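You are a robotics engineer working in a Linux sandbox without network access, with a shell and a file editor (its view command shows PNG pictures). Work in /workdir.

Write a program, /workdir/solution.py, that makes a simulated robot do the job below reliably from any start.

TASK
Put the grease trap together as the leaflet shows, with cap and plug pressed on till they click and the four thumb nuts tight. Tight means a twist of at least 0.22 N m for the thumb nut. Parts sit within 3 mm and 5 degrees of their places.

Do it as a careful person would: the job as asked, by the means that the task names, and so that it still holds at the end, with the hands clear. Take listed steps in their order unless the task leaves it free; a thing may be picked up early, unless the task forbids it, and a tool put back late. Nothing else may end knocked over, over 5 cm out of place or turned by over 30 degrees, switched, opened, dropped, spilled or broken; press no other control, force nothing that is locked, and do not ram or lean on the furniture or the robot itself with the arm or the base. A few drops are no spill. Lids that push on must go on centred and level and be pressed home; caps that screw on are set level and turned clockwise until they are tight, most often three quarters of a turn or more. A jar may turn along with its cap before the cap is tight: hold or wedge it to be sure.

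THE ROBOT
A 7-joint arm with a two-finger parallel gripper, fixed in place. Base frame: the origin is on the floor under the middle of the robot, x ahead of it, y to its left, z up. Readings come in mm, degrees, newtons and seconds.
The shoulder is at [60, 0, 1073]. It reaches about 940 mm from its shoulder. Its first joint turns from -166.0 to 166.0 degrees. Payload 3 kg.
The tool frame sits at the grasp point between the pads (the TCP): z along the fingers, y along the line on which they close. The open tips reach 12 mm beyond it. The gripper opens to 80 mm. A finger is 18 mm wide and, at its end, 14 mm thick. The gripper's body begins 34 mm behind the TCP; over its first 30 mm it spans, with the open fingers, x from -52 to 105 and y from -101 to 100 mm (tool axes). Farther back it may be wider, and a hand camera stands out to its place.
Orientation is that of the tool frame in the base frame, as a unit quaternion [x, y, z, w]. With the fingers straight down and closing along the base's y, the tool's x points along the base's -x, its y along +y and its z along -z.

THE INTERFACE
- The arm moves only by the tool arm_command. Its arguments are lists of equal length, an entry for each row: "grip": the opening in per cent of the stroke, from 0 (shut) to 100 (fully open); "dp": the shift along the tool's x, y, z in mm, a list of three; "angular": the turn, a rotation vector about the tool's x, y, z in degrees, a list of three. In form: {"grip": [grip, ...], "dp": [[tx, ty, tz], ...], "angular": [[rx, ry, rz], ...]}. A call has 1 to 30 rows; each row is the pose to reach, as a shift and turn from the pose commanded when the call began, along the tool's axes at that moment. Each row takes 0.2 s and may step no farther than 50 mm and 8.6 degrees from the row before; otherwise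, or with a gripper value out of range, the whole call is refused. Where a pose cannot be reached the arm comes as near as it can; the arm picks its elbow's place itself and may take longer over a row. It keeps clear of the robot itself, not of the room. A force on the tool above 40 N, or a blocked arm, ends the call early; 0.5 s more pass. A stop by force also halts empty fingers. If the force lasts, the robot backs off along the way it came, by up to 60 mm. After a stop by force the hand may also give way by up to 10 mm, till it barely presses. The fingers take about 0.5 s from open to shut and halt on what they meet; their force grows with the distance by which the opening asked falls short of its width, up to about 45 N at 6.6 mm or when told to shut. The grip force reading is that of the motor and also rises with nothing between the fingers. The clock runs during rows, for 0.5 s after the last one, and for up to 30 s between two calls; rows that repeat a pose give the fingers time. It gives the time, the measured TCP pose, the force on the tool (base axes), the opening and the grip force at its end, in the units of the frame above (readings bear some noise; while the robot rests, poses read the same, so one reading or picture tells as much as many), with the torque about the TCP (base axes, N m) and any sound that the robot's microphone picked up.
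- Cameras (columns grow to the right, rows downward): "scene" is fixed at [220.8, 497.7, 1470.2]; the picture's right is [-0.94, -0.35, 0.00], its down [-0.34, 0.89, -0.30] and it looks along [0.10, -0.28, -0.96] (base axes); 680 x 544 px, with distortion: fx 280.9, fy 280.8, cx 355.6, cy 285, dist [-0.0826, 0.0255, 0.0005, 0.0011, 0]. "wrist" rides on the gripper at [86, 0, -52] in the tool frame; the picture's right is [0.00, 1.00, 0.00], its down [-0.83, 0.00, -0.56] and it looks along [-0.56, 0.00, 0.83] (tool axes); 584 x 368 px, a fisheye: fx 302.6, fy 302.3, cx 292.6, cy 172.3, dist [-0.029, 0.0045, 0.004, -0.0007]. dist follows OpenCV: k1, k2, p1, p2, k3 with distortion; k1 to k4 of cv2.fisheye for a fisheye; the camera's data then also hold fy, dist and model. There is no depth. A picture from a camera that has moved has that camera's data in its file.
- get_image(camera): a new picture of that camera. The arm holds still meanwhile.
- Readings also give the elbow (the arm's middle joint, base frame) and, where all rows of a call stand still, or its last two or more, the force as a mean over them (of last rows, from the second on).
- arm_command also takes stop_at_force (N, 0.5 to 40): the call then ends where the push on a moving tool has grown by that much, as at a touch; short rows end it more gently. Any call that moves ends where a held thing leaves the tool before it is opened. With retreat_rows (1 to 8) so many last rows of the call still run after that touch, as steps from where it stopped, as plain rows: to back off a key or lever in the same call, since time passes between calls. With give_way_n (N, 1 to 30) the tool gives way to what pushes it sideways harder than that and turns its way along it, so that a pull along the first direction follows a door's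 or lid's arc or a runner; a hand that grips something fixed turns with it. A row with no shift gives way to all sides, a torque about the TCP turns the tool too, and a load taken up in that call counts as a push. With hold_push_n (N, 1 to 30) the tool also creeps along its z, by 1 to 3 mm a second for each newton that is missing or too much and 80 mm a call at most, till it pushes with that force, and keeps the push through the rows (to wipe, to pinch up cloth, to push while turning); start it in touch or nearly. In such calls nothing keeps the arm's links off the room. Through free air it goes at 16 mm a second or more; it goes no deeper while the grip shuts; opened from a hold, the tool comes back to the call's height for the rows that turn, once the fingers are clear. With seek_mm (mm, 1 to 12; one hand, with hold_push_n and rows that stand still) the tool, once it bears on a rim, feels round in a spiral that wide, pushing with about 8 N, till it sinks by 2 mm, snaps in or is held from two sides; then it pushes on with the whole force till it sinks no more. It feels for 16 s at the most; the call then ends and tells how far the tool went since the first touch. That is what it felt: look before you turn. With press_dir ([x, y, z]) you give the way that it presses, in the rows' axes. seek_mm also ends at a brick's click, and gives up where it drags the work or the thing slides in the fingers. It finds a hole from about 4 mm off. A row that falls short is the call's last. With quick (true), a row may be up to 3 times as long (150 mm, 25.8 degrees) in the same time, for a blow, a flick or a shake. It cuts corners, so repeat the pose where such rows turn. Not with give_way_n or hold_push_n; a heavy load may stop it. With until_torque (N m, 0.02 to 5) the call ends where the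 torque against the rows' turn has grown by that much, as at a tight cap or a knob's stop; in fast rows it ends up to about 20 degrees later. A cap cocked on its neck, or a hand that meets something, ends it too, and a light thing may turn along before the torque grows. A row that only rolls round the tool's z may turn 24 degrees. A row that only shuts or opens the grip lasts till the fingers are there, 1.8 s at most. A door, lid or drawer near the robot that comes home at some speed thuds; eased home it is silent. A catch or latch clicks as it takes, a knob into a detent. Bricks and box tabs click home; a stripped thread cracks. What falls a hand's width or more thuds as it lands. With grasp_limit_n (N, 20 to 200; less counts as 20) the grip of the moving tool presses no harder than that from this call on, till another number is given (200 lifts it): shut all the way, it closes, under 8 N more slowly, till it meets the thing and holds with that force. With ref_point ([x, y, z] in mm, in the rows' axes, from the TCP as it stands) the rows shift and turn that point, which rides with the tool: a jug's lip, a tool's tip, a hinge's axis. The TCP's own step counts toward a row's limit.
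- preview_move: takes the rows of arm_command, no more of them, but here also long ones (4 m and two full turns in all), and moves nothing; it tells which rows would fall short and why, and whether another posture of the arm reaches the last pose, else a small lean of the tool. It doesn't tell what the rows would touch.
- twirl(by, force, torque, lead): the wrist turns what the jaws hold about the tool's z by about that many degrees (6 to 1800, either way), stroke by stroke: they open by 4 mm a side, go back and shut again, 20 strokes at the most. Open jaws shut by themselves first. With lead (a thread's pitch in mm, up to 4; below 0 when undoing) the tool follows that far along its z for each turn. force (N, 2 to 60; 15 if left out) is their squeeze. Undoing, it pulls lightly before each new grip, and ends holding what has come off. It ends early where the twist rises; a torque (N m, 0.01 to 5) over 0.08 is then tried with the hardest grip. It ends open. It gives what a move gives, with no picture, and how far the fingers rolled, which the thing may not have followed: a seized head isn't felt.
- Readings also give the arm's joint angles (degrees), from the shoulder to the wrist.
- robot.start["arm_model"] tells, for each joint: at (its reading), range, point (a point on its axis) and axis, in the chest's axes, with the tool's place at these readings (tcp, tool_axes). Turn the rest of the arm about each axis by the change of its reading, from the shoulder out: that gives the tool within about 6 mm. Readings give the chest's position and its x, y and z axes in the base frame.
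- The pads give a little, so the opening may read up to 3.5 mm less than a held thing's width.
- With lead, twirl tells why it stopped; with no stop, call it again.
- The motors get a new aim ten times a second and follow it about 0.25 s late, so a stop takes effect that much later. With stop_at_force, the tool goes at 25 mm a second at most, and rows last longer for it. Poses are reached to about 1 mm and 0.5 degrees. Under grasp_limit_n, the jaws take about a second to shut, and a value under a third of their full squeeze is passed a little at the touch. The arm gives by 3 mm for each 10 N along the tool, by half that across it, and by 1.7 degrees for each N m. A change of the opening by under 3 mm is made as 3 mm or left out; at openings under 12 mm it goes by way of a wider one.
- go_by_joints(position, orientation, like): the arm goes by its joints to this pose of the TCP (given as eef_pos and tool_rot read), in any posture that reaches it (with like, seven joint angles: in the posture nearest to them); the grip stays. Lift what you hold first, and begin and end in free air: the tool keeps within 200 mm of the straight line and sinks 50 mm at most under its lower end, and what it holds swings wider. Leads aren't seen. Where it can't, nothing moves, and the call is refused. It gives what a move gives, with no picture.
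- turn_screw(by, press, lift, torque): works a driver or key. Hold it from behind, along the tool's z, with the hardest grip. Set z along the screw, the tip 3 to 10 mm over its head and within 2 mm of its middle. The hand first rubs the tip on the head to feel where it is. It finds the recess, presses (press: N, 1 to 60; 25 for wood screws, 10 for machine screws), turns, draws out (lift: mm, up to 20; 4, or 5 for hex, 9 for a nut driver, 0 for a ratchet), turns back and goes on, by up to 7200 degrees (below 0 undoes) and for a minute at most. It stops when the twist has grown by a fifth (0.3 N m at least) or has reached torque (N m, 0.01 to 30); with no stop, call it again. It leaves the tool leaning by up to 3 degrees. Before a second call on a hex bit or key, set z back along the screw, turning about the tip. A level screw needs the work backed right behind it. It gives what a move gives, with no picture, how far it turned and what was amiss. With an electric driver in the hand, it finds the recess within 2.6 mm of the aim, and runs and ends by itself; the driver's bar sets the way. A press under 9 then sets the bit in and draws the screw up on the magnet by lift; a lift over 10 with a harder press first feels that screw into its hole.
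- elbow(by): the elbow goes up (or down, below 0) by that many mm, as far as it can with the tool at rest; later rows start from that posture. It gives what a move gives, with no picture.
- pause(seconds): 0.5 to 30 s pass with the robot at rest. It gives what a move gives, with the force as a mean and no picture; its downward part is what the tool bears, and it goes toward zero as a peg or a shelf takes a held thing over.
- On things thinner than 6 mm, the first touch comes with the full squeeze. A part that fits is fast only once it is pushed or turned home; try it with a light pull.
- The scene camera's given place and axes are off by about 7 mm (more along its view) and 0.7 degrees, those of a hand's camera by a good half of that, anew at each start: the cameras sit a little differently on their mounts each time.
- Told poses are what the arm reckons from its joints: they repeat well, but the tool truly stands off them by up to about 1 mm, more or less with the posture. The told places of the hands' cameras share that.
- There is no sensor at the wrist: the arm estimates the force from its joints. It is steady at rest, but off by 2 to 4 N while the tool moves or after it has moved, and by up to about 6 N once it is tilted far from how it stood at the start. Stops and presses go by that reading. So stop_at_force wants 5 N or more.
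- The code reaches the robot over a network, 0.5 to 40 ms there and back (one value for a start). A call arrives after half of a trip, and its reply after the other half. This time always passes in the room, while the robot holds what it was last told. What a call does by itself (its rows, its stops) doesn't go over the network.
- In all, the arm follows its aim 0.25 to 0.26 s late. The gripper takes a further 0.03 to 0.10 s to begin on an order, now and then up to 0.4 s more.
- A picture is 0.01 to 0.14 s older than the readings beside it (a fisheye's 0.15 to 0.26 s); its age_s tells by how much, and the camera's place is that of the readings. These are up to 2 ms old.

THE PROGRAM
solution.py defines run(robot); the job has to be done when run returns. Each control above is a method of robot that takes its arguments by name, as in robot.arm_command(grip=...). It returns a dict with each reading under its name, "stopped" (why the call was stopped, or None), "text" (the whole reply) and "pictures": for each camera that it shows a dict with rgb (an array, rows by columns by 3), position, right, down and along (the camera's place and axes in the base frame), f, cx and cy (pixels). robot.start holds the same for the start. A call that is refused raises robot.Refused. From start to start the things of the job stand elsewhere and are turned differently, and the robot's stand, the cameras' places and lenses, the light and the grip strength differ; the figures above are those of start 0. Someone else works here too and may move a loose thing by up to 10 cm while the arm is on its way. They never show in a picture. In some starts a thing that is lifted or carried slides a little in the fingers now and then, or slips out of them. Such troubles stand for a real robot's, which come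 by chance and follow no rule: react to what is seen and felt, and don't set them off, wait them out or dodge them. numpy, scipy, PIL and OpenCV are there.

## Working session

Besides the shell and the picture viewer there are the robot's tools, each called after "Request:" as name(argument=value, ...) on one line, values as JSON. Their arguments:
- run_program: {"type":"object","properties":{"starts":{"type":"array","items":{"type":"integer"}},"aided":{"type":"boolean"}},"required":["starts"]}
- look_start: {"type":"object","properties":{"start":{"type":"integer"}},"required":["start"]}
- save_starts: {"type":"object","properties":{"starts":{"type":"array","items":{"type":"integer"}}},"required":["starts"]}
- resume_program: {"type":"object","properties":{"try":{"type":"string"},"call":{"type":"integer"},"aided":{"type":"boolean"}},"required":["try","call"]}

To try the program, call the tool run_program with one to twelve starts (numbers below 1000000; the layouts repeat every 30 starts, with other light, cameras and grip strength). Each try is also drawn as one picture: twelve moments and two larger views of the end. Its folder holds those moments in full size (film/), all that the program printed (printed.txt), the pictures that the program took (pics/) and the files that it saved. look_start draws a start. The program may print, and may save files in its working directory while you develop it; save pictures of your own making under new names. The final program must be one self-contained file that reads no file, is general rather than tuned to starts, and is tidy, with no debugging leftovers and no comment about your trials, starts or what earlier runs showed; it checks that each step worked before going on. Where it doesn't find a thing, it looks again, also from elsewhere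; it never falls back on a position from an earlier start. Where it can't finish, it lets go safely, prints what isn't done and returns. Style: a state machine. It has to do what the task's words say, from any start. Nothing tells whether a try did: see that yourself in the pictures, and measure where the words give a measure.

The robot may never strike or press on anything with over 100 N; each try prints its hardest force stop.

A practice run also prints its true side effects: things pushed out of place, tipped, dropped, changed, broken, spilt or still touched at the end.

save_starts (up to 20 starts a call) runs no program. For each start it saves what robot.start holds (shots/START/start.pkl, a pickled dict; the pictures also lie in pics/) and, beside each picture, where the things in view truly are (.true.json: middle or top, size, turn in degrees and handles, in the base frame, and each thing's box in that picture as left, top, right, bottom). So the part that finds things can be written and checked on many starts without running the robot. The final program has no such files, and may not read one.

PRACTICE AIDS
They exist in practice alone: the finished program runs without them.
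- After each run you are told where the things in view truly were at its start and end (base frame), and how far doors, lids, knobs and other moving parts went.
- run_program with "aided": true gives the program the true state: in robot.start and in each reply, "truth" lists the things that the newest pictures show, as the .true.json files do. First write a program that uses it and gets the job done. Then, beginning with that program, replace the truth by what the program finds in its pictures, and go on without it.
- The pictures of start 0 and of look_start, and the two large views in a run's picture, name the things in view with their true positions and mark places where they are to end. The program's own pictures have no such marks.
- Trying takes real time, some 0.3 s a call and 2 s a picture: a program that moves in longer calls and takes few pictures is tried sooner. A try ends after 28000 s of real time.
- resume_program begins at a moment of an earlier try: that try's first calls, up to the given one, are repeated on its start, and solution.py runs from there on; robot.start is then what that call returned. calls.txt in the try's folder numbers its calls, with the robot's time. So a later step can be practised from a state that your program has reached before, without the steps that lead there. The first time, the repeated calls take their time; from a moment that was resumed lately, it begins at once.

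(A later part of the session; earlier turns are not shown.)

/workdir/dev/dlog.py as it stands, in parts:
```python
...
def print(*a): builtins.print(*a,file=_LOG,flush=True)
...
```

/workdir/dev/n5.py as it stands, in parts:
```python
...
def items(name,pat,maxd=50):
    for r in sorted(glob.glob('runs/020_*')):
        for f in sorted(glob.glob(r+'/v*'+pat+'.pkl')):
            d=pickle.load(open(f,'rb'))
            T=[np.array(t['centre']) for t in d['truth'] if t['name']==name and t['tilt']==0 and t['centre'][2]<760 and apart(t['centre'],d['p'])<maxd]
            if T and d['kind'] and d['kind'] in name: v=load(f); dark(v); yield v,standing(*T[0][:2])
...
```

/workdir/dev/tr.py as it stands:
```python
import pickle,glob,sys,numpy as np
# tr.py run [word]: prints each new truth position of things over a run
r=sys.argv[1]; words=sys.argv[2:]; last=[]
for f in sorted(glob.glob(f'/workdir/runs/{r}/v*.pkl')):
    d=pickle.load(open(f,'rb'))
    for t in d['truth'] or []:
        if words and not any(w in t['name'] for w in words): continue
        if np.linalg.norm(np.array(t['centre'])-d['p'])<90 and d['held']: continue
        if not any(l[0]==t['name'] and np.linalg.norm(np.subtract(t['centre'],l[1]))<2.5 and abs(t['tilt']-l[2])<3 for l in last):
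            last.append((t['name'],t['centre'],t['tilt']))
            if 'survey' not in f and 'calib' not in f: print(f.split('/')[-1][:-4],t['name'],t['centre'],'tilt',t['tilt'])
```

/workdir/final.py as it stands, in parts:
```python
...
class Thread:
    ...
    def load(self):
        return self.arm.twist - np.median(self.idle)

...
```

View /workdir/tmp/a.png

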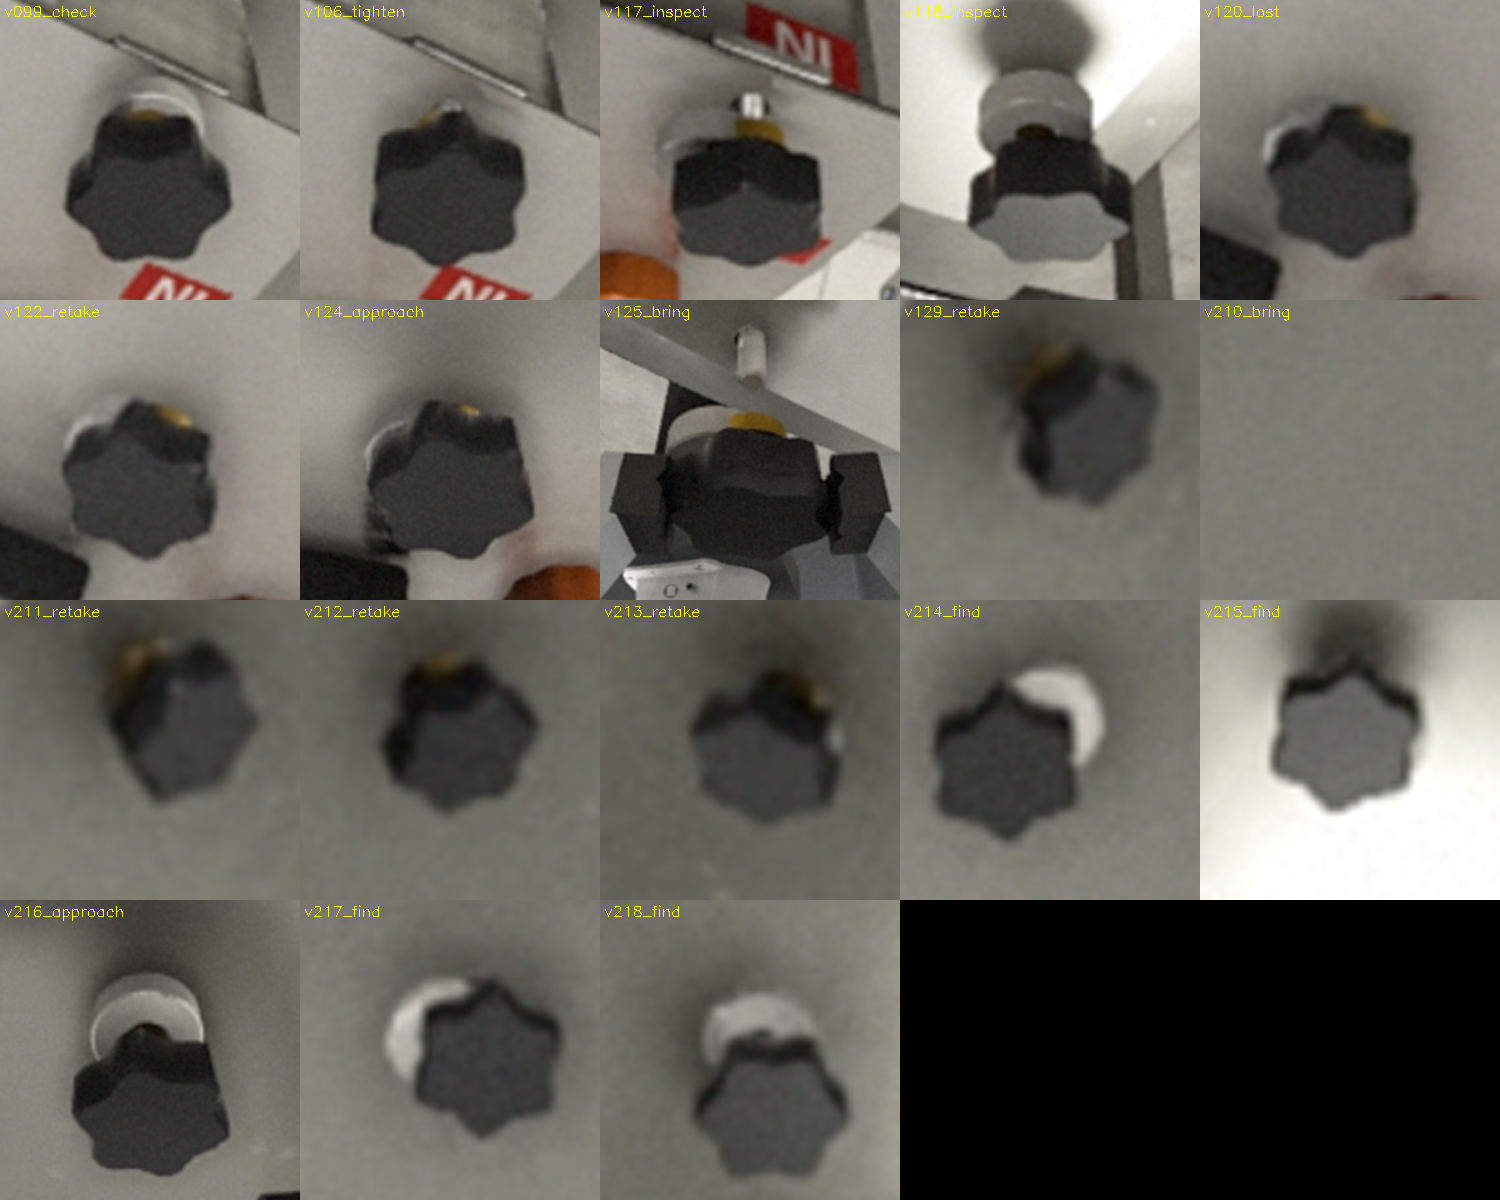

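```bash
cd /workdir && ls dev; for r in 028_start137 029_start137 030_start137 031_start137 034_start119 035_start119 036_start119 037_start119; do echo == $r; ls runs/$r | head -8 | tr '\n' ' '; echo; head -c 1500 runs/$r/printed.txt; done
```

```text
c1.py
crop.py
dlib.py
dlog.py
drum.py
e1.py
e2.py
e3.py
e4.py
e5.py
e6.py
e7.py
ed.py
ev.sh
f1.py
f2.py
f3.py
f4.py
fallen_ev.py
fallen_ev2.py
fallen_set.py
g1.py
g2.py
g3.py
g4.py
g5.py
g6.py
g7.py
g8.py
k.py
k2.py
l1.py
lint.py
mk.sh
n1.py
n2.py
n3.py
n4.py
n5.py
n6.py
p1.py
p2.py
p3.py
p4.py
p5.py
p6.py
p7.py
p8.py
probe_j.py
probe_j2.py
probe_k.py
probe_r.py
probe_s.py
probe_t.py
show.py
t1.py
tl.py
tr.py
under.py
under2.py
under3.py
vlib.py
w1.py
w2.py
w3.py
wy.py
wz.py
x1.py
x10.py
x2.py
x3.py
x4.py
x5.py
x6.py
x7.py
x8.py
xlib.py
== 028_start137
calls.txt film film.png pics printed.txt solution.py 
Traceback (most recent call last):
  File "solution.py", line 11, in run
    seen('start')
    ~~~~^^^^^^^^^
  File "solution.py", line 6, in seen
    print(tag,o['time_s'],[(t['name'].split()[-1],t['centre'],t['tilt'],t['yaw']) for t in o['truth'] if any(w in t['name'] for w in ('washer','lid','grease'))])
              ~^^^^^^^^^^
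KeyError: 'time_s'
== 029_start137
calls.txt film film.png pics printed.txt solution.py 
start [('trap', [437.0, 477.0, 828.0], 0, -45.0), ('lid', [437.0, 477.0, 909.0], 0, -45.0), ('washer', [312.0, 465.0, 902.0], 0, -106.0), ('washer', [424.0, 352.0, 902.0], 0, 157.0), ('washer', [451.0, 603.0, 901.0], 0, -109.0), ('washer', [564.0, 489.0, 901.0], 0, -8.0), ('leaflet', [412.0, 875.0, 873.0], 0, -43.0)]
  roll 60 1257.4 stopped in row 6: the torque grew by the amount asked; the commanded pose is now the measured one [451.0, 605.0, 928.6] [0.3, -0.7, 0.5] [0.14, 0.02, -0.36] 34.2 None
stop [('trap', [437.0, 477.0, 828.0], 0, -45.0), ('lid', [437.0, 477.0, 909.0], 0, -45.0), ('washer', [312.0, 465.0, 902.0], 0, -106.0), ('washer', [424.0, 352.0, 902.0], 0, 157.0), ('washer', [451.0, 603.0, 901.0], 0, -109.0), ('washer', [564.0, 489.0, 901.0], 0, -8.0), ('leaflet', [412.0, 875.0, 873.0], 0, -43.0)]
  roll 3 1258.4 None [451.1, 605.1, 928.6] [0.9, -0.5, 0.5] [0.27, 0.21, 0.75] 34.2 None
step [('trap', [437.0, 477.0, 828.0], 0, -45.0), ('lid', [437.0, 477.0, 909.0], 0, -45.0), ('washer', [312.0, 465.0, 902.0], 0, -106.0), ('washer', [424.0, 352.0, 902.0], 0, 157.0), ('washer', [451.0, 603.0, 901.0], 0, -109.0), ('washer', [564.0, 489.0, 901.0], 0, -8.0), ('leaflet', [412.0, 875.0, 873.0], 0, -43.0)]
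  roll 3 1259.4 None [451.1, 605.1, 928.5] [1.1, 0.5, 0.2] [-0.17, -0.15, 0.55] 34.2 None
step [('trap', [437.0, 477.0, 828.0], 0, -46.0), ('lid', [437.0, 477.0, 909.0], 0, -45.0), ('washer', [312.0, 465.0, 902.0], 0, -106.0), ('washer', [424.0, 352.0, 902.0], 0, 157.0), == 030_start137
calls.txt film film.png pics printed.txt solution.py 
cmd 12.0 lag 0.31 Tz 0.35 o 34.2  N-45z919 W 312,465,902 424,352,902 451,603,901 564,489,901
cmd 13.0 lag 0.50 Tz 0.43 o 34.2  N-45z919 W 312,465,902 424,352,902 451,603,901 564,489,901
cmd 14.0 lag 0.53 Tz 0.44 o 34.2  N-46z919 W 312,465,902 424,352,902 451,603,901 564,489,901
cmd 15.0 lag 0.23 Tz 0.12 o 34.2  N-47z919 W 312,465,902 424,352,902 451,603,901 564,489,901
cmd 16.0 lag 0.66 Tz 0.50 o 34.2  N-47z919 W 312,465,902 424,352,902 451,603,901 564,489,901
cmd 17.0 lag 0.69 Tz 0.15 o 34.2  N-48z919 W 312,465,902 424,352,902 451,603,901 564,489,901
cmd 18.0 lag 0.72 Tz 0.09 o 34.2  N-49z919 W 312,465,902 424,352,902 451,603,901 564,489,901
cmd 19.0 lag 0.74 Tz 0.46 o 34.2  N-49z919 W 312,465,902 424,352,902 451,603,901 564,489,901
cmd 20.0 lag 0.44 Tz 0.44 o 34.2  N-50z919 W 312,465,902 424,352,902 451,603,901 564,489,901
cmd 21.0 lag 0.63 Tz 0.30 o 34.2  N-51z919 W 312,465,902 424,352,902 451,603,901 564,489,901
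cmd 22.0 lag 0.74 Tz 0.57 o 34.2  N-52z919 W 312,465,902 424,352,902 451,603,901 564,489,901
cmd 23.0 lag 0.76 Tz 0.22 o 34.2  N-52z919 W 312,465,902 424,352,902 451,603,901 564,489,901
cmd 24.0 lag 0.79 Tz 0.39 o 34.2  N-53z919 W 312,465,902 424,352,902 451,603,901 564,489,901
cmd 25.0 lag 0.96 Tz 0.62 o 34.2  N-54z919 W 312,465,902 424,352,902 451,603,901 564,489,901
cmd 26.0 lag 0.68 Tz 0.64 o 34.2  N-55z919 W 312,465,902 424,352,902 451,603,901 564,489,901
cmd 27.0 lag 0.85 Tz 0.64 o 34.2  N-55z919 W 312,465,902 424,352,902 451,603,901 564,489,901
cmd 28.0 lag== 031_start137
calls.txt film film.png log.txt pics printed.txt solution.py v001_tighten.pkl 
2130.0 False l 437,476,909/-45 w 312,464,902/-106 w 424,351,902/157 w 450,603,901/-109 w 564,489,901/-8 n 424,351,919/-131 n 563,489,920/-111 n 311,465,920/-137 n 451,603,919/-42
2130.0 False l 437,476,909/-45 w 312,464,902/-106 w 425,351,902/157 w 450,603,901/-109 w 564,489,901/-8 n 424,351,919/-131 n 563,489,919/-131 n 311,465,920/-137 n 451,603,919/-42
2130.0 False l 437,476,909/-45 w 312,464,902/-106 w 424,351,902/157 w 450,603,901/-109 w 563,489,901/-8 n 424,351,919/-131 n 563,489,919/-131 n 311,465,919/-157 n 451,603,919/-42
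2189.528487384253 True l 437,476,909/-45 w 312,464,902/-106 w 424,351,902/157 w 450,603,901/-109 w 563,489,901/-8 n 424,351,919/-131 n 563,489,919/-131 n 311,465,919/-157 n 451,603,919/-58
2180.083199618867 True l 437,476,908/-45 w 312,464,901/-106 w 425,351,901/157 w 450,603,901/-109 w 563,489,901/-8 n 424,351,919/-172 n 563,489,919/-131 n 311,464,919/-157 n 450,603,919/-58
2201.818122532492 True l 437,476,908/-45 w 312,464,902/-106 w 425,351,901/157 w 450,603,901/-109 w 563,489,901/-8 n 424,351,919/-172 n 563,489,919/177 n 311,464,919/-157 n 450,603,919/-58
2173.993966507853 True l 437,476,908/-45 w 312,464,901/-106 w 425,351,901/157 w 450,603,901/-109 w 563,489,901/-8 n 424,351,919/-172 n 563,489,919/177 n 311,464,919/159 n 450,603,919/-58
SUMMARY 525 r 1507.1 s  left 0
== 034_start119
calls.txt film film.png log.txt pics printed.txt solution.py 
0 [np.float64(0.52), np.float64(0.43), np.float64(0.5), np.float64(0.34), np.float64(0.56), np.float64(0.4), np.float64(0.28)] turned 2188 False
jump on undoing
== 035_start119
calls.txt film film.png log.txt pics printed.txt solution.py 
start 1425.1 l 707,104,908/-90 w 609,183,901/86 w 806,23,901/-72 w 609,22,901/153 w 804,183,901/179 n 805,183,919/103 n 610,23,919/4 n 609,183,919/156 n 806,23,919/130
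end 1470.1
== 036_start119
calls.txt film film.png log.txt pics printed.txt solution.py 
start 1425.1 l 707,104,908/-90 w 609,183,901/86 w 806,23,901/-72 w 609,22,901/153 w 804,183,901/179 n 805,183,919/103 n 610,23,919/4 n 609,183,919/156 n 806,23,919/130
stroke 1427.5 l 707,104,908/-90 w 609,183,901/86 w 806,23,901/-72 w 609,22,901/153 w 804,183,901/179 n 805,183,919/103 n 610,23,919/4 n 609,183,919/156 n 806,23,919/93
step0 1428.5 l 707,104,908/-90 w 609,183,901/86 w 806,23,901/-72 w 609,22,901/153 w 804,183,901/179 n 805,183,919/103 n 610,23,919/4 n 609,183,919/156 n 806,23,919/92
step1 1429.4 l 707,104,908/-90 w 609,183,901/86 w 806,23,901/-72 w 609,22,901/153 w 804,183,901/179 n 805,183,919/103 n 610,23,919/4 n 609,183,919/156 n 806,23,919/91
step5 1433.2 l 707,104,908/-90 w 609,183,901/86 w 806,23,901/-72 w 609,22,901/153 w 804,183,901/179 n 805,183,919/103 n 610,23,919/4 n 609,183,919/156 n 806,23,919/89
step6 1434.1 l 707,104,908/-90 w 609,183,902/86 w 806,23,901/-72 w 609,22,901/153 w 804,183,901/179 n 805,183,919/103 n 610,23,919/4 n 609,183,919/156 n 806,23,919/86
cycle 0 [0.27, 0.31, 0.55, 0.48, 0.67, 0.4, 0.54] 2188.249095832083
open 1435.1 l 707,104,908/-90 w 609,183,901/86 w 806,23,901/-72 w 609,22,901/153 w 804,183,901/179 n 805,183,919/103 n 610,23,919/4 n 609,183,919/156 n 806,23,919/86
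shut 1444.1 l 707,104,908/-90 w 609,183,902/85 w 806,23,901/-72 w 609,22,901/153 w 804,183,901/179 n 805,183,919/103 n 610,23,919/4 n 609,183,919/156 n 806,23,919/86
rest shut 1445.6 l 707,104,908/-90 w 609,183,901/85 w 806,23,901/-72 w 609,22,901/153 w 804,183,== 037_start119
calls.txt film film.png log.txt pics printed.txt solution.py v001_look.pkl 
```

```bash
cd /workdir && python3 - <<'E'
import pickle,glob
for r,a,b in (('033_start119',103,112),('033_start136',105,110),('027_start137',90,95),('039_start158',99,103)):
    print(r)
    for f in sorted(glob.glob(f'runs/{r}/v*.pkl'))[a-1:b]:
        d=pickle.load(open(f,'rb'))
        print(' ',f.split('/')[-1][:-4],[round(x) for x in d['p'][:2]],[([int(c) for c in t['centre']],int(t['yaw'])) for t in d['truth'] if 'washer' in t['name'] or 'lid' in t['name']])
E
```

```text
033_start119
  v103_tighten [581, 172] [([707, 104, 909], -90), ([610, 184, 902], 86), ([805, 23, 902], -71), ([609, 23, 902], 152), ([805, 183, 902], 179)]
  v104_check [581, 173] [([707, 104, 909], -90), ([609, 184, 902], 86), ([805, 23, 902], -71), ([609, 23, 902], 152), ([805, 183, 902], 179)]
  v105_tighten [776, 174] [([707, 104, 909], -90), ([609, 184, 902], 86), ([805, 23, 902], -71), ([609, 23, 902], 152), ([805, 183, 902], 179)]
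  v106_check [777, 174] [([707, 104, 909], -90), ([610, 184, 902], 86), ([805, 23, 901], -71), ([609, 23, 902], 152), ([805, 183, 901], 179)]
  v107_tighten [580, 19] [([707, 104, 909], -90), ([610, 184, 902], 86), ([805, 23, 901], -71), ([609, 23, 902], 152), ([805, 183, 901], 179)]
  v108_check [580, 21] [([706, 104, 908], -90), ([609, 183, 901], 86), ([805, 23, 901], -72), ([608, 22, 901], 152), ([804, 183, 901], 179)]
  v109_tighten [774, 23] [([706, 104, 908], -90), ([609, 183, 901], 86), ([805, 23, 901], -72), ([608, 22, 901], 152), ([804, 183, 901], 179)]
  v110_check [773, 20] [([707, 104, 908], -90), ([611, 173, 909], 100), ([806, 23, 901], -72), ([609, 22, 901], 153), ([804, 183, 901], 179)]
  v111_tighten [579, 170] [([707, 104, 908], -90), ([611, 173, 909], 100), ([806, 23, 901], -72), ([609, 22, 901], 153), ([804, 183, 901], 179)]
  v112_check [581, 172] [([707, 104, 908], -90), ([604, 174, 908], 57), ([806, 23, 901], -72), ([609, 22, 901], 153), ([804, 183, 901], 179)]
033_start136
  v105_tighten [494, 318] [([529, 462, 909], -45), ([541, 587, 902], 23), ([405, 447, 902], 133), ([518, 336, 902], -134), ([655, 475, 902], 159)]
  v106_check [494, 318] [([529, 462, 909], -45), ([541, 587, 902], 23), ([405, 447, 902], 133), ([518, 336, 902], -134), ([655, 475, 902], 159)]
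  v107_tighten [631, 454] [([529, 462, 909], -45), ([541, 587, 902], 23), ([405, 447, 902], 133), ([518, 336, 902], -134), ([655, 475, 902], 159)]
  v108_check [632, 454] [([529, 462, 909], -45), ([544, 585, 908], 13), ([405, 448, 902], 133), ([518, 336, 902], -134), ([655, 474, 901], 159)]
  v109_tighten [386, 423] [([529, 462, 909], -45), ([544, 585, 908], 13), ([405, 448, 902], 133), ([518, 336, 902], -134), ([655, 474, 901], 159)]
  v110_check [387, 423] [([529, 462, 908], -45), ([544, 585, 907], 13), ([405, 447, 901], 133), ([518, 336, 901], -134), ([655, 474, 901], 159)]
027_start137
  v090_bring [311, 463] [([437, 477, 909], -45), ([312, 466, 902], -106), ([424, 351, 902], 157), ([451, 603, 902], -109), ([564, 489, 902], -8)]
  v091_check [296, 440] [([437, 477, 909], -45), ([312, 465, 902], -106), ([424, 351, 902], 157), ([451, 603, 902], -109), ([564, 489, 902], -8)]
  v092_tighten [434, 581] [([437, 477, 909], -45), ([312, 465, 902], -106), ([424, 351, 902], 157), ([451, 603, 902], -109), ([564, 489, 902], -8)]
  v093_check [435, 579] [([437, 477, 909], -45), ([312, 465, 902], -106), ([433, 353, 909], 149), ([451, 603, 901], -109), ([564, 489, 901], -8)]
  v094_tighten [403, 332] [([437, 477, 909], -45), ([312, 465, 902], -106), ([433, 353, 909], 149), ([451, 603, 901], -109), ([564, 489, 901], -8)]
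  v095_check [401, 331] [([437, 477, 909], -45), ([312, 465, 902], -106), ([430, 344, 907], 98), ([451, 603, 901], -109), ([563, 489, 901], -8)]
039_start158
  v099_check [222, 524] [([357, 563, 909], -46), ([232, 554, 902], -68), ([484, 572, 902], -156), ([343, 438, 902], 145), ([373, 689, 902], -34)]
  v100_tighten [361, 660] [([357, 563, 909], -46), ([232, 554, 902], -68), ([484, 572, 902], -156), ([343, 438, 902], 145), ([373, 689, 902], -34)]
  v101_check [360, 662] [([357, 563, 909], -46), ([237, 561, 909], -55), ([484, 572, 901], -156), ([343, 438, 902], 145), ([373, 689, 901], -34)]
  v102_tighten [324, 412] [([357, 563, 909], -46), ([237, 561, 909], -55), ([484, 572, 901], -156), ([343, 438, 902], 145), ([373, 689, 901], -34)]
  v103_check [326, 413] [([357, 563, 908], -46), ([237, 561, 909], -55), ([484, 572, 901], -156), ([343, 438, 901], 145), ([373, 689, 901], -34)]
```

```bash
cd /workdir && cut -c1-48 runs/030_start137/printed.txt | head -70; cat runs/030_start137/solution.py | head -40; cat dev/probe_j2.py; grep -c cycle runs/036_start119/printed.txt; grep cycle runs/036_start119/printed.txt
```

```text
cmd 12.0 lag 0.31 Tz 0.35 o 34.2  N-45z919 W 312
cmd 13.0 lag 0.50 Tz 0.43 o 34.2  N-45z919 W 312
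cmd 14.0 lag 0.53 Tz 0.44 o 34.2  N-46z919 W 312
cmd 15.0 lag 0.23 Tz 0.12 o 34.2  N-47z919 W 312
cmd 16.0 lag 0.66 Tz 0.50 o 34.2  N-47z919 W 312
cmd 17.0 lag 0.69 Tz 0.15 o 34.2  N-48z919 W 312
cmd 18.0 lag 0.72 Tz 0.09 o 34.2  N-49z919 W 312
cmd 19.0 lag 0.74 Tz 0.46 o 34.2  N-49z919 W 312
cmd 20.0 lag 0.44 Tz 0.44 o 34.2  N-50z919 W 312
cmd 21.0 lag 0.63 Tz 0.30 o 34.2  N-51z919 W 312
cmd 22.0 lag 0.74 Tz 0.57 o 34.2  N-52z919 W 312
cmd 23.0 lag 0.76 Tz 0.22 o 34.2  N-52z919 W 312
cmd 24.0 lag 0.79 Tz 0.39 o 34.2  N-53z919 W 312
cmd 25.0 lag 0.96 Tz 0.62 o 34.2  N-54z919 W 312
cmd 26.0 lag 0.68 Tz 0.64 o 34.2  N-55z919 W 312
cmd 27.0 lag 0.85 Tz 0.64 o 34.2  N-55z919 W 312
cmd 28.0 lag 0.71 Tz 0.44 o 34.6  N-56z919 W 312
cmd 29.0 lag 0.97 Tz 0.54 o 34.6  N-57z919 W 312
cmd 30.0 lag 0.83 Tz 0.46 o 34.6  N-58z919 W 312
cmd 31.0 lag 0.93 Tz 0.64 o 34.6  N-58z919 W 312
cmd 32.0 lag 0.85 Tz 0.58 o 34.6  N-59z919 W 312
cmd 33.0 lag 0.71 Tz 0.46 o 34.6  N-59z919 W 312
cmd 34.0 lag 0.98 Tz 0.57 o 34.6  N-60z919 W 312
cmd 35.0 lag 0.64 Tz 0.27 o 34.6  N-60z919 W 312
cmd 36.0 lag 0.56 Tz 0.39 o 34.6  N-60z919 W 312
cmd 36.0 lag -0.42 Tz 0.05 o 47.9  N-60z919 W 31
import numpy as np
from scipy.spatial.transform import Rotation
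def run(robot):
    S=dict(cmd=0.0)
    R0=Rotation.from_quat(robot.start['tool_rot'])
    def seen(cam='scene'):
        T=robot.get_image(camera=cam)['truth']
        n=[t for t in T if 'nut' in t['name'] and t['centre'][1]>590]
        w=[t for t in T if 'washer' in t['name']]
        return ' '.join(f"N{t['yaw']:.0f}z{t['centre'][2]:.0f}" for t in n)+' W '+' '.join('%.0f,%.0f,%.0f'%tuple(t['centre']) for t in w)
    def roll(angles,grip=0.0,look=True,**k):
        o=robot.arm_command(grip=[grip]*len(angles),dp=[[0,0,0]]*len(angles),angular=[[0,0,float(a)] for a in angles],**k)
        S['cmd']+=angles[-1]; a=np.degrees((R0.inv()*Rotation.from_quat(o['tool_rot'])).as_rotvec()[2])
        print(f"cmd {S['cmd']:.1f} lag {S['cmd']-a:.2f} Tz {o['wrist_torque'][2]:.2f} o {o['opening']}",'S' if o['stopped'] else '',seen() if look else '')
        return o
    roll([4,8,12,12])
    for k in range(24): roll([1,1])
    roll([0],grip=60.0)

def run(robot):
    a=Arm(robot); a.gap=0.0
    hp=np.array(HELD); foot=carry(a.pose,hp); ang=bearing(-a.pose[1][:,0])
    held=compose(inverse(a.pose),(foot,yawed(ang)))
    t=Thread(a,held,[ang,ang-150],906.0); t.foot=foot; t.turned=2130.0; t.seat_height=foot[2]-0.3
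    last=[None]
    def truth(tag):
        T=robot.get_image(camera='scene')['truth']
        s=' '.join('%s %.0f,%.0f,%.0f/%.0f'%(x['name'].split()[-1][0],*x['centre'],x['yaw']) for x in T if any(w in x['name'] for w in ('washer','nut','lid')))
        if s!=last[0]: builtins.print(tag,a.reply['time_s'],s)
        last[0]=s
        return any('washer' in x['name'] and x['centre'][2]>904 for x in T)
    truth('start')
    exec(SCRIPT,globals(),dict(a=a,t=t,truth=truth,robot=robot,ang=ang))
5
cycle 0 [0.27, 0.31, 0.55, 0.48, 0.67, 0.4, 0.54] 2188.249095832083
cycle 1 [0.62, 0.51, 0.75, 0.67, 0.87, 0.91, 0.6] 2205.9934518316068
cycle 2 [0.36, 0.5, 0.38, 0.59, 0.68, 0.77, 0.42] 2201.268253158555
cycle 3 [0.25, 0.62, 0.68, 0.53, 0.51, 0.39, 0.55] 2196.989316165751
cycle 4 [0.74, 0.81, 0.79, 0.86, 0.73, 0.61, 0.42] 2213.580580313598
```

```bash
cd /workdir && cat dev/probe_j.py; cat dev/probe_r.py; cat runs/034_start119/log.txt | head -30; grep -h "step 3 " runs/039_start15*/log.txt | awk '{print $2,$4,$NF}' | head -80 | tr '\n' ';'
```

```text
def run(robot):
    a=Arm(robot); a.gap=0.0
    hp=np.array(HELD); foot=carry(a.pose,hp); ang=bearing(-a.pose[1][:,0])
    held=compose(inverse(a.pose),(foot,yawed(ang)))
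    t=Thread(a,held,[ang,ang-150],906.0); t.foot=foot; t.turned=2130.0; t.seat_height=foot[2]-0.3
    last=[None]
    def truth(tag):
        T=robot.get_image(camera='scene')['truth']
        s=' '.join('%s %.0f,%.0f,%.0f/%.0f'%(x['name'].split()[-1][0],*x['centre'],x['yaw']) for x in T if any(w in x['name'] for w in ('washer','nut','lid')))
        print(tag,s if s!=last[0] else '='); last[0]=s
        return any('washer' in x['name'] and x['centre'][2]>904 for x in T)
    truth('start')
    for cycle in range(CYCLES):
        t.swing(t.angle-100,5.0,until_torque=0.5); j=truth('stroke'); loads=[]
        for k in range(7+cycle//2):
            if j: break
            t.swing(t.angle-3,3.0); loads.append(round(t.load(),2)); j=truth('step')
        if not j:
            a.grip(48.0); j=truth('open')
        builtins.print(cycle,loads,'turned %.0f'%t.turned,j)
        if j: break
        a.grip(0.0); t.swing(ang,5.0); j=truth('undone')
        if j: builtins.print('jump on undoing'); break
    a.grip(48.0); a.line(shifted(a.aim,UP*60),10)

def run(robot):
    job=Job(robot); job.mount=np.array([1.218,1.285,2.886,0.322,0.0955,0.3465]); job.bench.trap=standing(706.2,103.2,-89.85)
    a=job.arm; a.gap=48.0; a.send([a.aim])
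    steps=leaflet(job.bench.trap); job.bench.done=steps[:]
    d=pickle.load(open('/workdir/runs/033_start119/v109_tighten.pkl','rb')) if False else None
    K={k.name:k for k in PARTS}
    job.bench.vacant=[Thing(K[n],standing(x,y),1.5) for n,x,y in (('lid',635,490),('basket',607,-204),('thumb nut',491,310),('thumb nut',530,211),('washer',487,-9),('cap',489,-251))]
    grasp=Grasp(Thing(NUT,standing(400,0)),0.0); held=grasp.held()
    for k,step in enumerate(steps[-4:]):
        place,axes=step.target(job.bench.trap)
        yaws=plan_placing(step,job.bench,held)[1]
        t=Thread(a,held,bearing(axes[:,0])+yaws,place[2]); t.turned=2130.0 if k>1 else 2180.0; t.tight=k<2
        t.foot=at_height(place,place[2]); step.thread,step.grasp=t,grasp
    job.steps=steps[-2:]
    job.survey=job.go_on
    job.run()
start l 707,104,908/-90 w 609,183,901/86 w 806,23,901/-72 w 609,22,901/153 w 804,183,901/179 n 805,183,919/103 n 610,23,919/4 n 609,183,919/156
      >> 1427.6 [804.3  23.5 929.4] [-1.4 -1.9  1.1] open 35.0 ['stopped in row 8: the torque grew by the amount asked; the commanded pose is now the measured one']
      load -0.39 turned 2167 step 5 t 1427.6 F [-1.4 -1.9  1.1] open 35.0 d [0.  0.9 0. ] da 0.0
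stroke =
      load 0.52 turned 2170 step 3 t 1428.6 F [3.8 2.8 0.9] open 34.9 d [-0.2  0.9 -0.1] da 0.9
step =
      load 0.43 turned 2173 step 3 t 1429.6 F [1.5 3.2 1.1] open 34.9 d [-0.1  1.1 -0.1] da 0.6
step =
      load 0.50 turned 2176 step 3 t 1430.5 F [2.6 1.7 1.4] open 34.6 d [ 0.3  0.9 -0. ] da 0.7
step =
      load 0.34 turned 2179 step 3 t 1431.5 F [-0.7  2.1  2. ] open 34.3 d [-0.2  1.4 -0. ] da 0.5
step =
      load 0.56 turned 2182 step 3 t 1432.4 F [-0.8  2.2  1.9] open 34.2 d [ 0.2  1.  -0. ] da 0.9
step =
      load 0.40 turned 2185 step 3 t 1433.3 F [2.  3.1 0.6] open 34.2 d [-0.   1.3 -0.1] da 1.1
step =
      load 0.28 turned 2188 step 3 t 1434.3 F [-2.3  4.2  2.7] open 34.2 d [ 0.1  1.3 -0.1] da 1.0
step =
open =
      load 0.14 turned 2130 step 5 t 1440.1 F [ 0.8 -0.4  0.4] open 34.2 d [-0.1  0.2 -0.4] da 0.3
undone l 706,104,908/-90 w 608,178,908/72 w 806,23,901/-72 w 609,22,901/153 w 804,183,901/179 n 805,183,919/103 n 610,22,919/4 n 609,182,919/141
0.11 2172 1.2;0.29 2175 1.4;0.66 2178 1.4;0.52 2181 1.6;0.60 2179 1.6;0.53 2182 1.9;0.70 2185 1.9;0.70 2195 1.5;0.63 2198 1.6;0.83 2201 1.7;0.90 2208 2.1;0.48 2211 2.1;0.44 2214 2.0;0.27 2176 0.5;0.49 2179 1.0;0.56 2182 1.1;0.53 2167 0.7;0.44 2170 0.8;0.30 2173 0.6;0.52 2178 1.5;0.38 2181 1.8;0.33 2184 1.3;0.30 2187 1.3;0.31 2190 1.1;0.13 2193 1.0;0.30 2196 1.4;0.51 2199 1.5;0.68 2202 1.6;0.67 2178 1.2;0.60 2181 1.1;0.67 2184 1.1;0.71 2181 1.5;0.64 2184 1.8;0.67 2187 1.8;0.38 2173 1.6;0.38 2176 1.7;0.53 2179 1.7;0.36 2183 1.2;0.25 2186 1.4;0.58 2189 1.5;0.33 2192 1.3;0.62 2195 1.5;0.59 2175 1.5;0.42 2178 1.7;0.74 2181 1.8;0.05 2169 1.0;0.49 2172 1.2;0.18 2175 1.0;0.35 2178 1.2;0.44 2181 1.3;0.41 2184 1.6;0.54 2187 1.8;0.38 2178 1.2;0.68 2181 1.4;0.25 2184 1.4;0.28 2173 0.9;0.31 2176 1.1;0.49 2179 1.3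;0.36 2182 1.2;0.48 2185 1.5;0.65 2176 1.3;0.39 2179 1.3;0.18 2182 1.6;0.78 2185 1.7;0.66 2291 1.6;0.77 2294 1.8;0.30 2297 1.3;0.54 2188 1.6;0.51 2191 1.7;0.85 2194 2.0;0.50 2176 1.5;0.72 2179 1.8;0.60 2182 1.7;0.48 2175 1.2;0.58 2178 1.5;0.42 2181 1.2;0.63 2177 1.2;0.53 2180 1.2;0.35 2183 0.8;0.49 2178 1.4;
```

```bash
cd /workdir && cat > dev/wyaw.py <<'E'
import pickle,glob,numpy as np,sys
for r in sorted(glob.glob('runs/0[2-9]*')):
    fs=sorted(glob.glob(r+'/v*.pkl'))
    if len(fs)<60: continue
    seen={}; jumps=[]; lid=None
    for f in fs[45:]:
        d=pickle.load(open(f,'rb')); T=d.get('truth') or []
        L=[t for t in T if 'lid' in t['name'] and t['centre'][2]>900]
        if L: lid=L[0]
        if not lid: continue
        a=np.radians(lid['yaw']); R=np.array([[np.cos(a),np.sin(a)],[-np.sin(a),np.cos(a)]])
        for t in T:
            if 'washer' in t['name'] and t['centre'][2]>890:
                l=R@(np.array(t['centre'][:2])-lid['centre'][:2]); key=(int(np.sign(l[0])),int(np.sign(l[1])))
                off=np.hypot(*(np.abs(l)-(80,98)))
                if off<2.5 and t['centre'][2]<903.5:
                    seen.setdefault(key,[]).append((t['yaw']-lid['yaw'])%90)
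                elif key in seen and key not in [j[0] for j in jumps] and not (d['held'] and d['kind']=='washer'): jumps.append((key,f.split('/')[-1][:-4],seen[key][-1]))
    if seen: print(r[5:],{k:(round(v[0]),round(v[-1])) for k,v in seen.items()},jumps)
E
python3 dev/wyaw.py; python3 - <<'E'
import pickle
d=pickle.load(open('/workdir/runs/039_start158/v101_check.pkl','rb'))
print([t for t in d['truth'] if 'nut' in t['name'] or 'washer' in t['name']][:5])
E
```

```text
020_start100 {(-1, 1): (52, 51), (1, 1): (82, 82), (-1, -1): (40, 41), (1, -1): (67, 63)} []
020_start105 {(-1, 1): (85, 85), (1, 1): (67, 66), (-1, -1): (36, 35), (1, -1): (4, 3)} []
020_start110 {(-1, 1): (65, 56), (1, 1): (29, 30), (-1, -1): (48, 44), (1, -1): (41, 36)} []
020_start112 {(-1, 1): (1, 2), (1, 1): (88, 89), (-1, -1): (22, 22), (1, -1): (15, 16)} []
020_start115 {(-1, 1): (81, 80), (-1, -1): (36, 33), (1, 1): (31, 35), (1, -1): (55, 55)} [((1, 1), 'v063_check', 35.0), ((-1, -1), 'v077_check', 33.0)]
020_start117 {(-1, 1): (45, 45), (1, 1): (58, 58), (-1, -1): (12, 12), (1, -1): (41, 41)} []
020_start90 {(-1, -1): (19, 18), (-1, 1): (12, 12), (1, 1): (78, 78), (1, -1): (4, 3)} [((1, 1), 'v068_check', 78.0)]
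020_start91 {(-1, 1): (78, 78), (1, 1): (81, 81), (-1, -1): (67, 67)} []
020_start92 {(-1, 1): (61, 62), (1, 1): (21, 22), (-1, -1): (37, 37), (1, -1): (20, 19)} [((-1, 1), 'v072_check', 62.0)]
020_start93 {(-1, -1): (3, 0), (-1, 1): (20, 1), (1, -1): (73, 71), (1, 1): (4, 88)} [((1, 1), 'v117_check', 4.0)]
020_start94 {(-1, 1): (69, 71), (1, 1): (1, 6), (-1, -1): (1, 1), (1, -1): (71, 71)} [((1, -1), 'v068_check', 71.0), ((-1, -1), 'v072_check', 1.0)]
023_start121 {(-1, 1): (19, 19), (1, -1): (85, 86), (1, 1): (28, 29), (-1, -1): (74, 75)} []
023_start125 {(-1, 1): (38, 38), (1, -1): (41, 42), (1, 1): (60, 60), (-1, -1): (2, 2)} []
023_start127 {(-1, 1): (34, 34), (1, -1): (52, 53), (1, 1): (32, 34), (-1, -1): (30, 26)} []
023_start128 {(-1, 1): (19, 20), (1, -1): (4, 4), (1, 1): (72, 70), (-1, -1): (69, 70)} [((1, -1), 'v095_check', 4.0)]
023_start129 {(1, 1): (16, 15), (-1, -1): (69, 69), (-1, 1): (70, 70), (1, -1): (83, 83)} []
023_start132 {(-1, 1): (50, 50), (1, -1): (12, 12), (1, 1): (85, 85), (-1, -1): (25, 25)} []
023_start133 {(-1, 1): (60, 59), (1, -1): (14, 13), (1, 1): (26, 26), (-1, -1): (31, 31)} []
023_start138 {(-1, 1): (78, 78), (1, -1): (75, 74), (1, 1): (0, 0)} []
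023_start139 {(-1, 1): (2, 2), (1, -1): (74, 72), (1, 1): (13, 13), (-1, -1): (0, 89)} []
023_start142 {(-1, 1): (11, 11), (1, -1): (82, 82), (1, 1): (0, 1), (-1, -1): (87, 87)} []
023_start143 {(1, 1): (8, 44), (-1, -1): (37, 34), (-1, 1): (44, 44), (1, -1): (4, 4)} [((1, 1), 'v079_find', 8.0), ((1, -1), 'v129_check', 4.0), ((-1, 1), 'v162_check', 44.0), ((-1, -1), 'v174_check', 35.0)]
023_start146 {(-1, 1): (82, 81), (1, -1): (24, 23), (1, 1): (55, 54), (-1, -1): (81, 80)} []
027_start124 {(-1, 1): (56, 55), (1, -1): (7, 7), (1, 1): (3, 3), (-1, -1): (84, 83)} []
027_start127 {(-1, 1): (45, 45), (1, -1): (51, 52), (1, 1): (33, 34), (-1, -1): (19, 19)} []
027_start131 {(-1, 1): (7, 7), (1, -1): (71, 71), (1, 1): (33, 32), (-1, -1): (29, 28)} []
027_start132 {(-1, 1): (50, 52), (1, -1): (12, 18), (1, 1): (85, 86), (-1, -1): (25, 19)} [((1, -1), 'v098_check', 19.0)]
027_start134 {(-1, 1): (35, 36), (1, -1): (20, 20), (1, 1): (53, 56), (-1, -1): (42, 45)} []
027_start137 {(-1, 1): (27, 26), (1, -1): (22, 22), (1, 1): (38, 37), (-1, -1): (30, 29)} [((1, -1), 'v093_check', 22.0)]
027_start141 {(-1, 1): (13, 13), (1, -1): (44, 43), (1, 1): (53, 53), (-1, -1): (73, 76)} []
027_start142 {(-1, 1): (11, 10), (1, -1): (81, 81), (1, 1): (88, 88), (-1, -1): (89, 83)} []
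027_start144 {(-1, 1): (57, 57), (1, -1): (31, 32), (1, 1): (78, 78), (-1, -1): (4, 3)} []
027_start149 {(-1, 1): (88, 88), (1, -1): (59, 60), (1, 1): (17, 16), (-1, -1): (85, 58)} []
032_start116 {(-1, 1): (32, 32), (1, -1): (59, 59)} []
032_start119 {(-1, 1): (29, 29), (1, -1): (76, 76)} [((-1, 1), 'v222_check', 29.0)]
032_start120 {(-1, -1): (0, 1), (1, 1): (77, 77)} []
032_start122 {(-1, 1): (52, 51), (1, -1): (20, 20)} []
032_start126 {(-1, 1): (72, 72), (1, -1): (89, 89)} []
032_start136 {(1, 1): (75, 75), (-1, -1): (42, 42)} []
032_start145 {(-1, 1): (73, 73), (1, -1): (12, 12)} []
032_start147 {(-1, 1): (72, 72), (1, -1): (41, 39)} []
032_start148 {(-1, 1): (29, 29), (1, -1): (70, 71)} []
033_start116 {(-1, 1): (74, 74), (1, -1): (24, 24), (1, 1): (55, 55), (-1, -1): (80, 80)} []
033_start119 {(-1, 1): (88, 89), (1, -1): (64, 63), (1, 1): (17, 18), (-1, -1): (85, 86)} [((-1, -1), 'v110_check', 86.0)]
033_start120 {(-1, -1): (17, 18), (1, 1): (8, 9), (1, -1): (4, 6), (-1, 1): (76, 76)} [((-1, 1), 'v115_check', 76.0)]
033_start122 {(-1, 1): (21, 20), (1, -1): (30, 30), (1, 1): (18, 18), (-1, -1): (49, 51)} []
033_start123 {(-1, -1): (4, 4), (1, 1): (56, 57), (-1, 1): (21, 21), (1, -1): (22, 22)} []
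033_start126 {(-1, 1): (58, 57), (1, -1): (58, 59), (1, 1): (1, 2), (-1, -1): (42, 41)} []
033_start135 {(-1, 1): (58, 57), (1, 1): (3, 2), (-1, -1): (12, 12), (1, -1): (18, 17)} [((1, -1), 'v097_check', 17.0)]
033_start136 {(1, 1): (24, 24), (-1, -1): (88, 88), (-1, 1): (67, 32), (1, -1): (1, 1)} [((-1, -1), 'v098_check', 88.0), ((-1, 1), 'v108_check', 68.0)]
033_start140 {(-1, 1): (25, 25), (1, -1): (73, 73), (1, 1): (28, 27), (-1, -1): (53, 52)} []
033_start145 {(-1, 1): (9, 10), (1, -1): (56, 56), (-1, -1): (52, 55), (1, 1): (84, 84)} []
033_start147 {(-1, 1): (43, 42), (1, -1): (1, 1), (1, 1): (57, 57), (-1, -1): (55, 55)} []
033_start148 {(-1, 1): (69, 70), (1, -1): (28, 29), (1, 1): (53, 54), (-1, -1): (24, 24)} []
039_start150 {(-1, -1): (18, 18), (1, 1): (75, 74), (1, -1): (29, 29), (-1, 1): (77, 78)} [((-1, 1), 'v084_check', 77.0)]
039_start151 {(-1, 1): (1, 0), (1, -1): (54, 52), (1, 1): (28, 28), (-1, -1): (41, 40)} []
039_start152 {(-1, 1): (21, 21), (1, -1): (89, 0), (1, 1): (18, 16), (-1, -1): (36, 37)} []
039_start153 {(1, 1): (19, 20), (-1, 1): (59, 59), (1, -1): (21, 21), (-1, -1): (3, 4)} []
039_start154 {(-1, 1): (65, 66), (1, -1): (5, 6), (1, 1): (74, 74), (-1, -1): (25, 24)} []
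039_start155 {(-1, 1): (72, 73), (1, -1): (25, 26), (1, 1): (43, 43), (-1, -1): (3, 3)} []
039_start156 {(-1, 1): (58, 56), (1, -1): (58, 56), (1, 1): (2, 1), (-1, -1): (41, 41)} []
039_start157 {(-1, 1): (46, 45), (1, -1): (53, 52), (1, 1): (34, 34), (-1, -1): (33, 33)} [((-1, -1), 'v094_check', 33.0)]
039_start158 {(-1, 1): (13, 12), (1, -1): (11, 11), (1, 1): (71, 70), (-1, -1): (68, 68)} [((-1, -1), 'v101_check', 68.0)]
039_start159 {(1, 1): (16, 16), (-1, -1): (70, 69), (-1, 1): (70, 70), (1, -1): (83, 83)} []
039_start160 {(-1, 1): (57, 57), (1, -1): (25, 24), (1, 1): (88, 88), (-1, -1): (52, 52)} []
039_start161 {(-1, 1): (67, 66), (1, -1): (88, 88), (1, 1): (33, 33), (-1, -1): (39, 38)} [((-1, -1), 'v097_check', 39.0)]
[{'name': 'nylon washer', 'centre': [237.0, 561.0, 909.0], 'size': [26.0, 25.0, 9.0], 'yaw': -55.0, 'tilt': 0, 'foot_top_z': [904.0, 913.0]}, {'name': 'nylon washer', 'centre': [484.0, 572.0, 901.0], 'size': [26.0, 25.0, 9.0], 'yaw': -156.0, 'tilt': 0, 'foot_top_z': [897.0, 906.0]}, {'name': 'nylon washer', 'centre': [343.0, 438.0, 902.0], 'size': [26.0, 25.0, 9.0], 'yaw': 145.0, 'tilt': 0, 'foot_top_z': [897.0, 906.0]}, {'name': 'nylon washer', 'centre': [373.0, 689.0, 901.0], 'size': [26.0, 25.0, 9.0], 'yaw': -34.0, 'tilt': 0, 'foot_top_z': [897.0, 906.0]}, {'name': 'thumb nut', 'centre': [374.0, 689.0, 919.0], 'size': [36.0, 36.0, 26.0], 'yaw': 36.0, 'tilt': 0, 'foot_top_z': [906.0, 932.0]}]
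```

```bash
cd /workdir && for r in 023_start128 023_start143 020_start93 020_start94 020_start115 020_start90 020_start92 027_start132 033_start120 033_start135; do echo == $r; python3 dev/tr.py $r washer | tail -8 | cut -c1-80; done
```

```text
== 023_start128
v059_check nylon washer [372.0, 689.0, 902.0] tilt 0
v064_check nylon washer [342.0, 438.0, 902.0] tilt 0
v069_check nylon washer [484.0, 573.0, 902.0] tilt 0
v074_check nylon washer [231.0, 553.0, 902.0] tilt 0
== 023_start143
v194_check nylon washer [484.0, 383.0, 901.0] tilt 0
v194_check nylon washer [362.0, 162.0, 902.0] tilt 180
v194_check nylon washer [548.0, 236.0, 901.0] tilt 0
v194_check nylon washer [305.0, 304.0, 901.0] tilt 0
v214_find nylon washer [477.0, 376.0, 901.0] tilt 0
v214_find nylon washer [344.0, 162.0, 902.0] tilt 180
v214_find nylon washer [535.0, 227.0, 901.0] tilt 0
v214_find nylon washer [295.0, 305.0, 901.0] tilt 0
== 020_start93
v100_check nylon washer [536.0, 636.0, 902.0] tilt 0
v105_check nylon washer [670.0, 494.0, 902.0] tilt 0
v109_check nylon washer [420.0, 526.0, 902.0] tilt 0
v113_check nylon washer [556.0, 384.0, 902.0] tilt 0
== 020_start94
v048_check nylon washer [365.0, 769.0, 902.0] tilt 0
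v052_check nylon washer [478.0, 657.0, 902.0] tilt 0
v056_check nylon washer [226.0, 632.0, 902.0] tilt 0
v060_check nylon washer [339.0, 518.0, 902.0] tilt 0
v068_check nylon washer [339.0, 552.0, 902.0] tilt 180
== 020_start115
v045_check nylon washer [753.0, 451.0, 902.0] tilt 0
v049_check nylon washer [603.0, 578.0, 902.0] tilt 0
v053_check nylon washer [649.0, 330.0, 902.0] tilt 0
v057_check nylon washer [500.0, 455.0, 902.0] tilt 0
== 020_start90
v064_check nylon washer [635.0, 549.0, 902.0] tilt 0
v064_check nylon washer [494.0, 684.0, 901.0] tilt 0
v064_check nylon washer [383.0, 568.0, 901.0] tilt 0
v064_check nylon washer [524.0, 433.0, 902.0] tilt 0
v068_check nylon washer [529.0, 420.0, 904.0] tilt 0
v073_check nylon washer [535.0, 422.0, 903.0] tilt 21
v076_find nylon washer [534.0, 420.0, 905.0] tilt 34
v079_find nylon washer [497.0, 285.0, 744.0] tilt 0
== 020_start92
v048_check nylon washer [437.0, 763.0, 902.0] tilt 0
v052_check nylon washer [550.0, 650.0, 902.0] tilt 0
v056_check nylon washer [298.0, 624.0, 902.0] tilt 0
v060_check nylon washer [412.0, 511.0, 902.0] tilt 0
v064_check nylon washer [299.0, 627.0, 902.0] tilt 0
== 027_start132
v061_check nylon washer [540.0, 578.0, 902.0] tilt 0
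v066_check nylon washer [493.0, 328.0, 902.0] tilt 0
v071_check nylon washer [644.0, 455.0, 902.0] tilt 0
v076_check nylon washer [390.0, 452.0, 902.0] tilt 0
v104_check nylon washer [390.0, 449.0, 901.0] tilt 0
== 033_start120
v065_check nylon washer [527.0, 431.0, 902.0] tilt 0
v070_check nylon washer [638.0, 546.0, 902.0] tilt 0
v075_check nylon washer [386.0, 565.0, 902.0] tilt 0
v080_check nylon washer [636.0, 548.0, 902.0] tilt 0
v090_check nylon washer [526.0, 426.0, 902.0] tilt 0
v090_check nylon washer [500.0, 677.0, 902.0] tilt 0
v090_check nylon washer [639.0, 539.0, 902.0] tilt 0
v111_check nylon washer [387.0, 562.0, 902.0] tilt 0
== 033_start135
v059_check nylon washer [510.0, 698.0, 902.0] tilt 0
v064_check nylon washer [481.0, 448.0, 902.0] tilt 0
v069_check nylon washer [621.0, 583.0, 902.0] tilt 0
v074_check nylon washer [369.0, 563.0, 902.0] tilt 0
```

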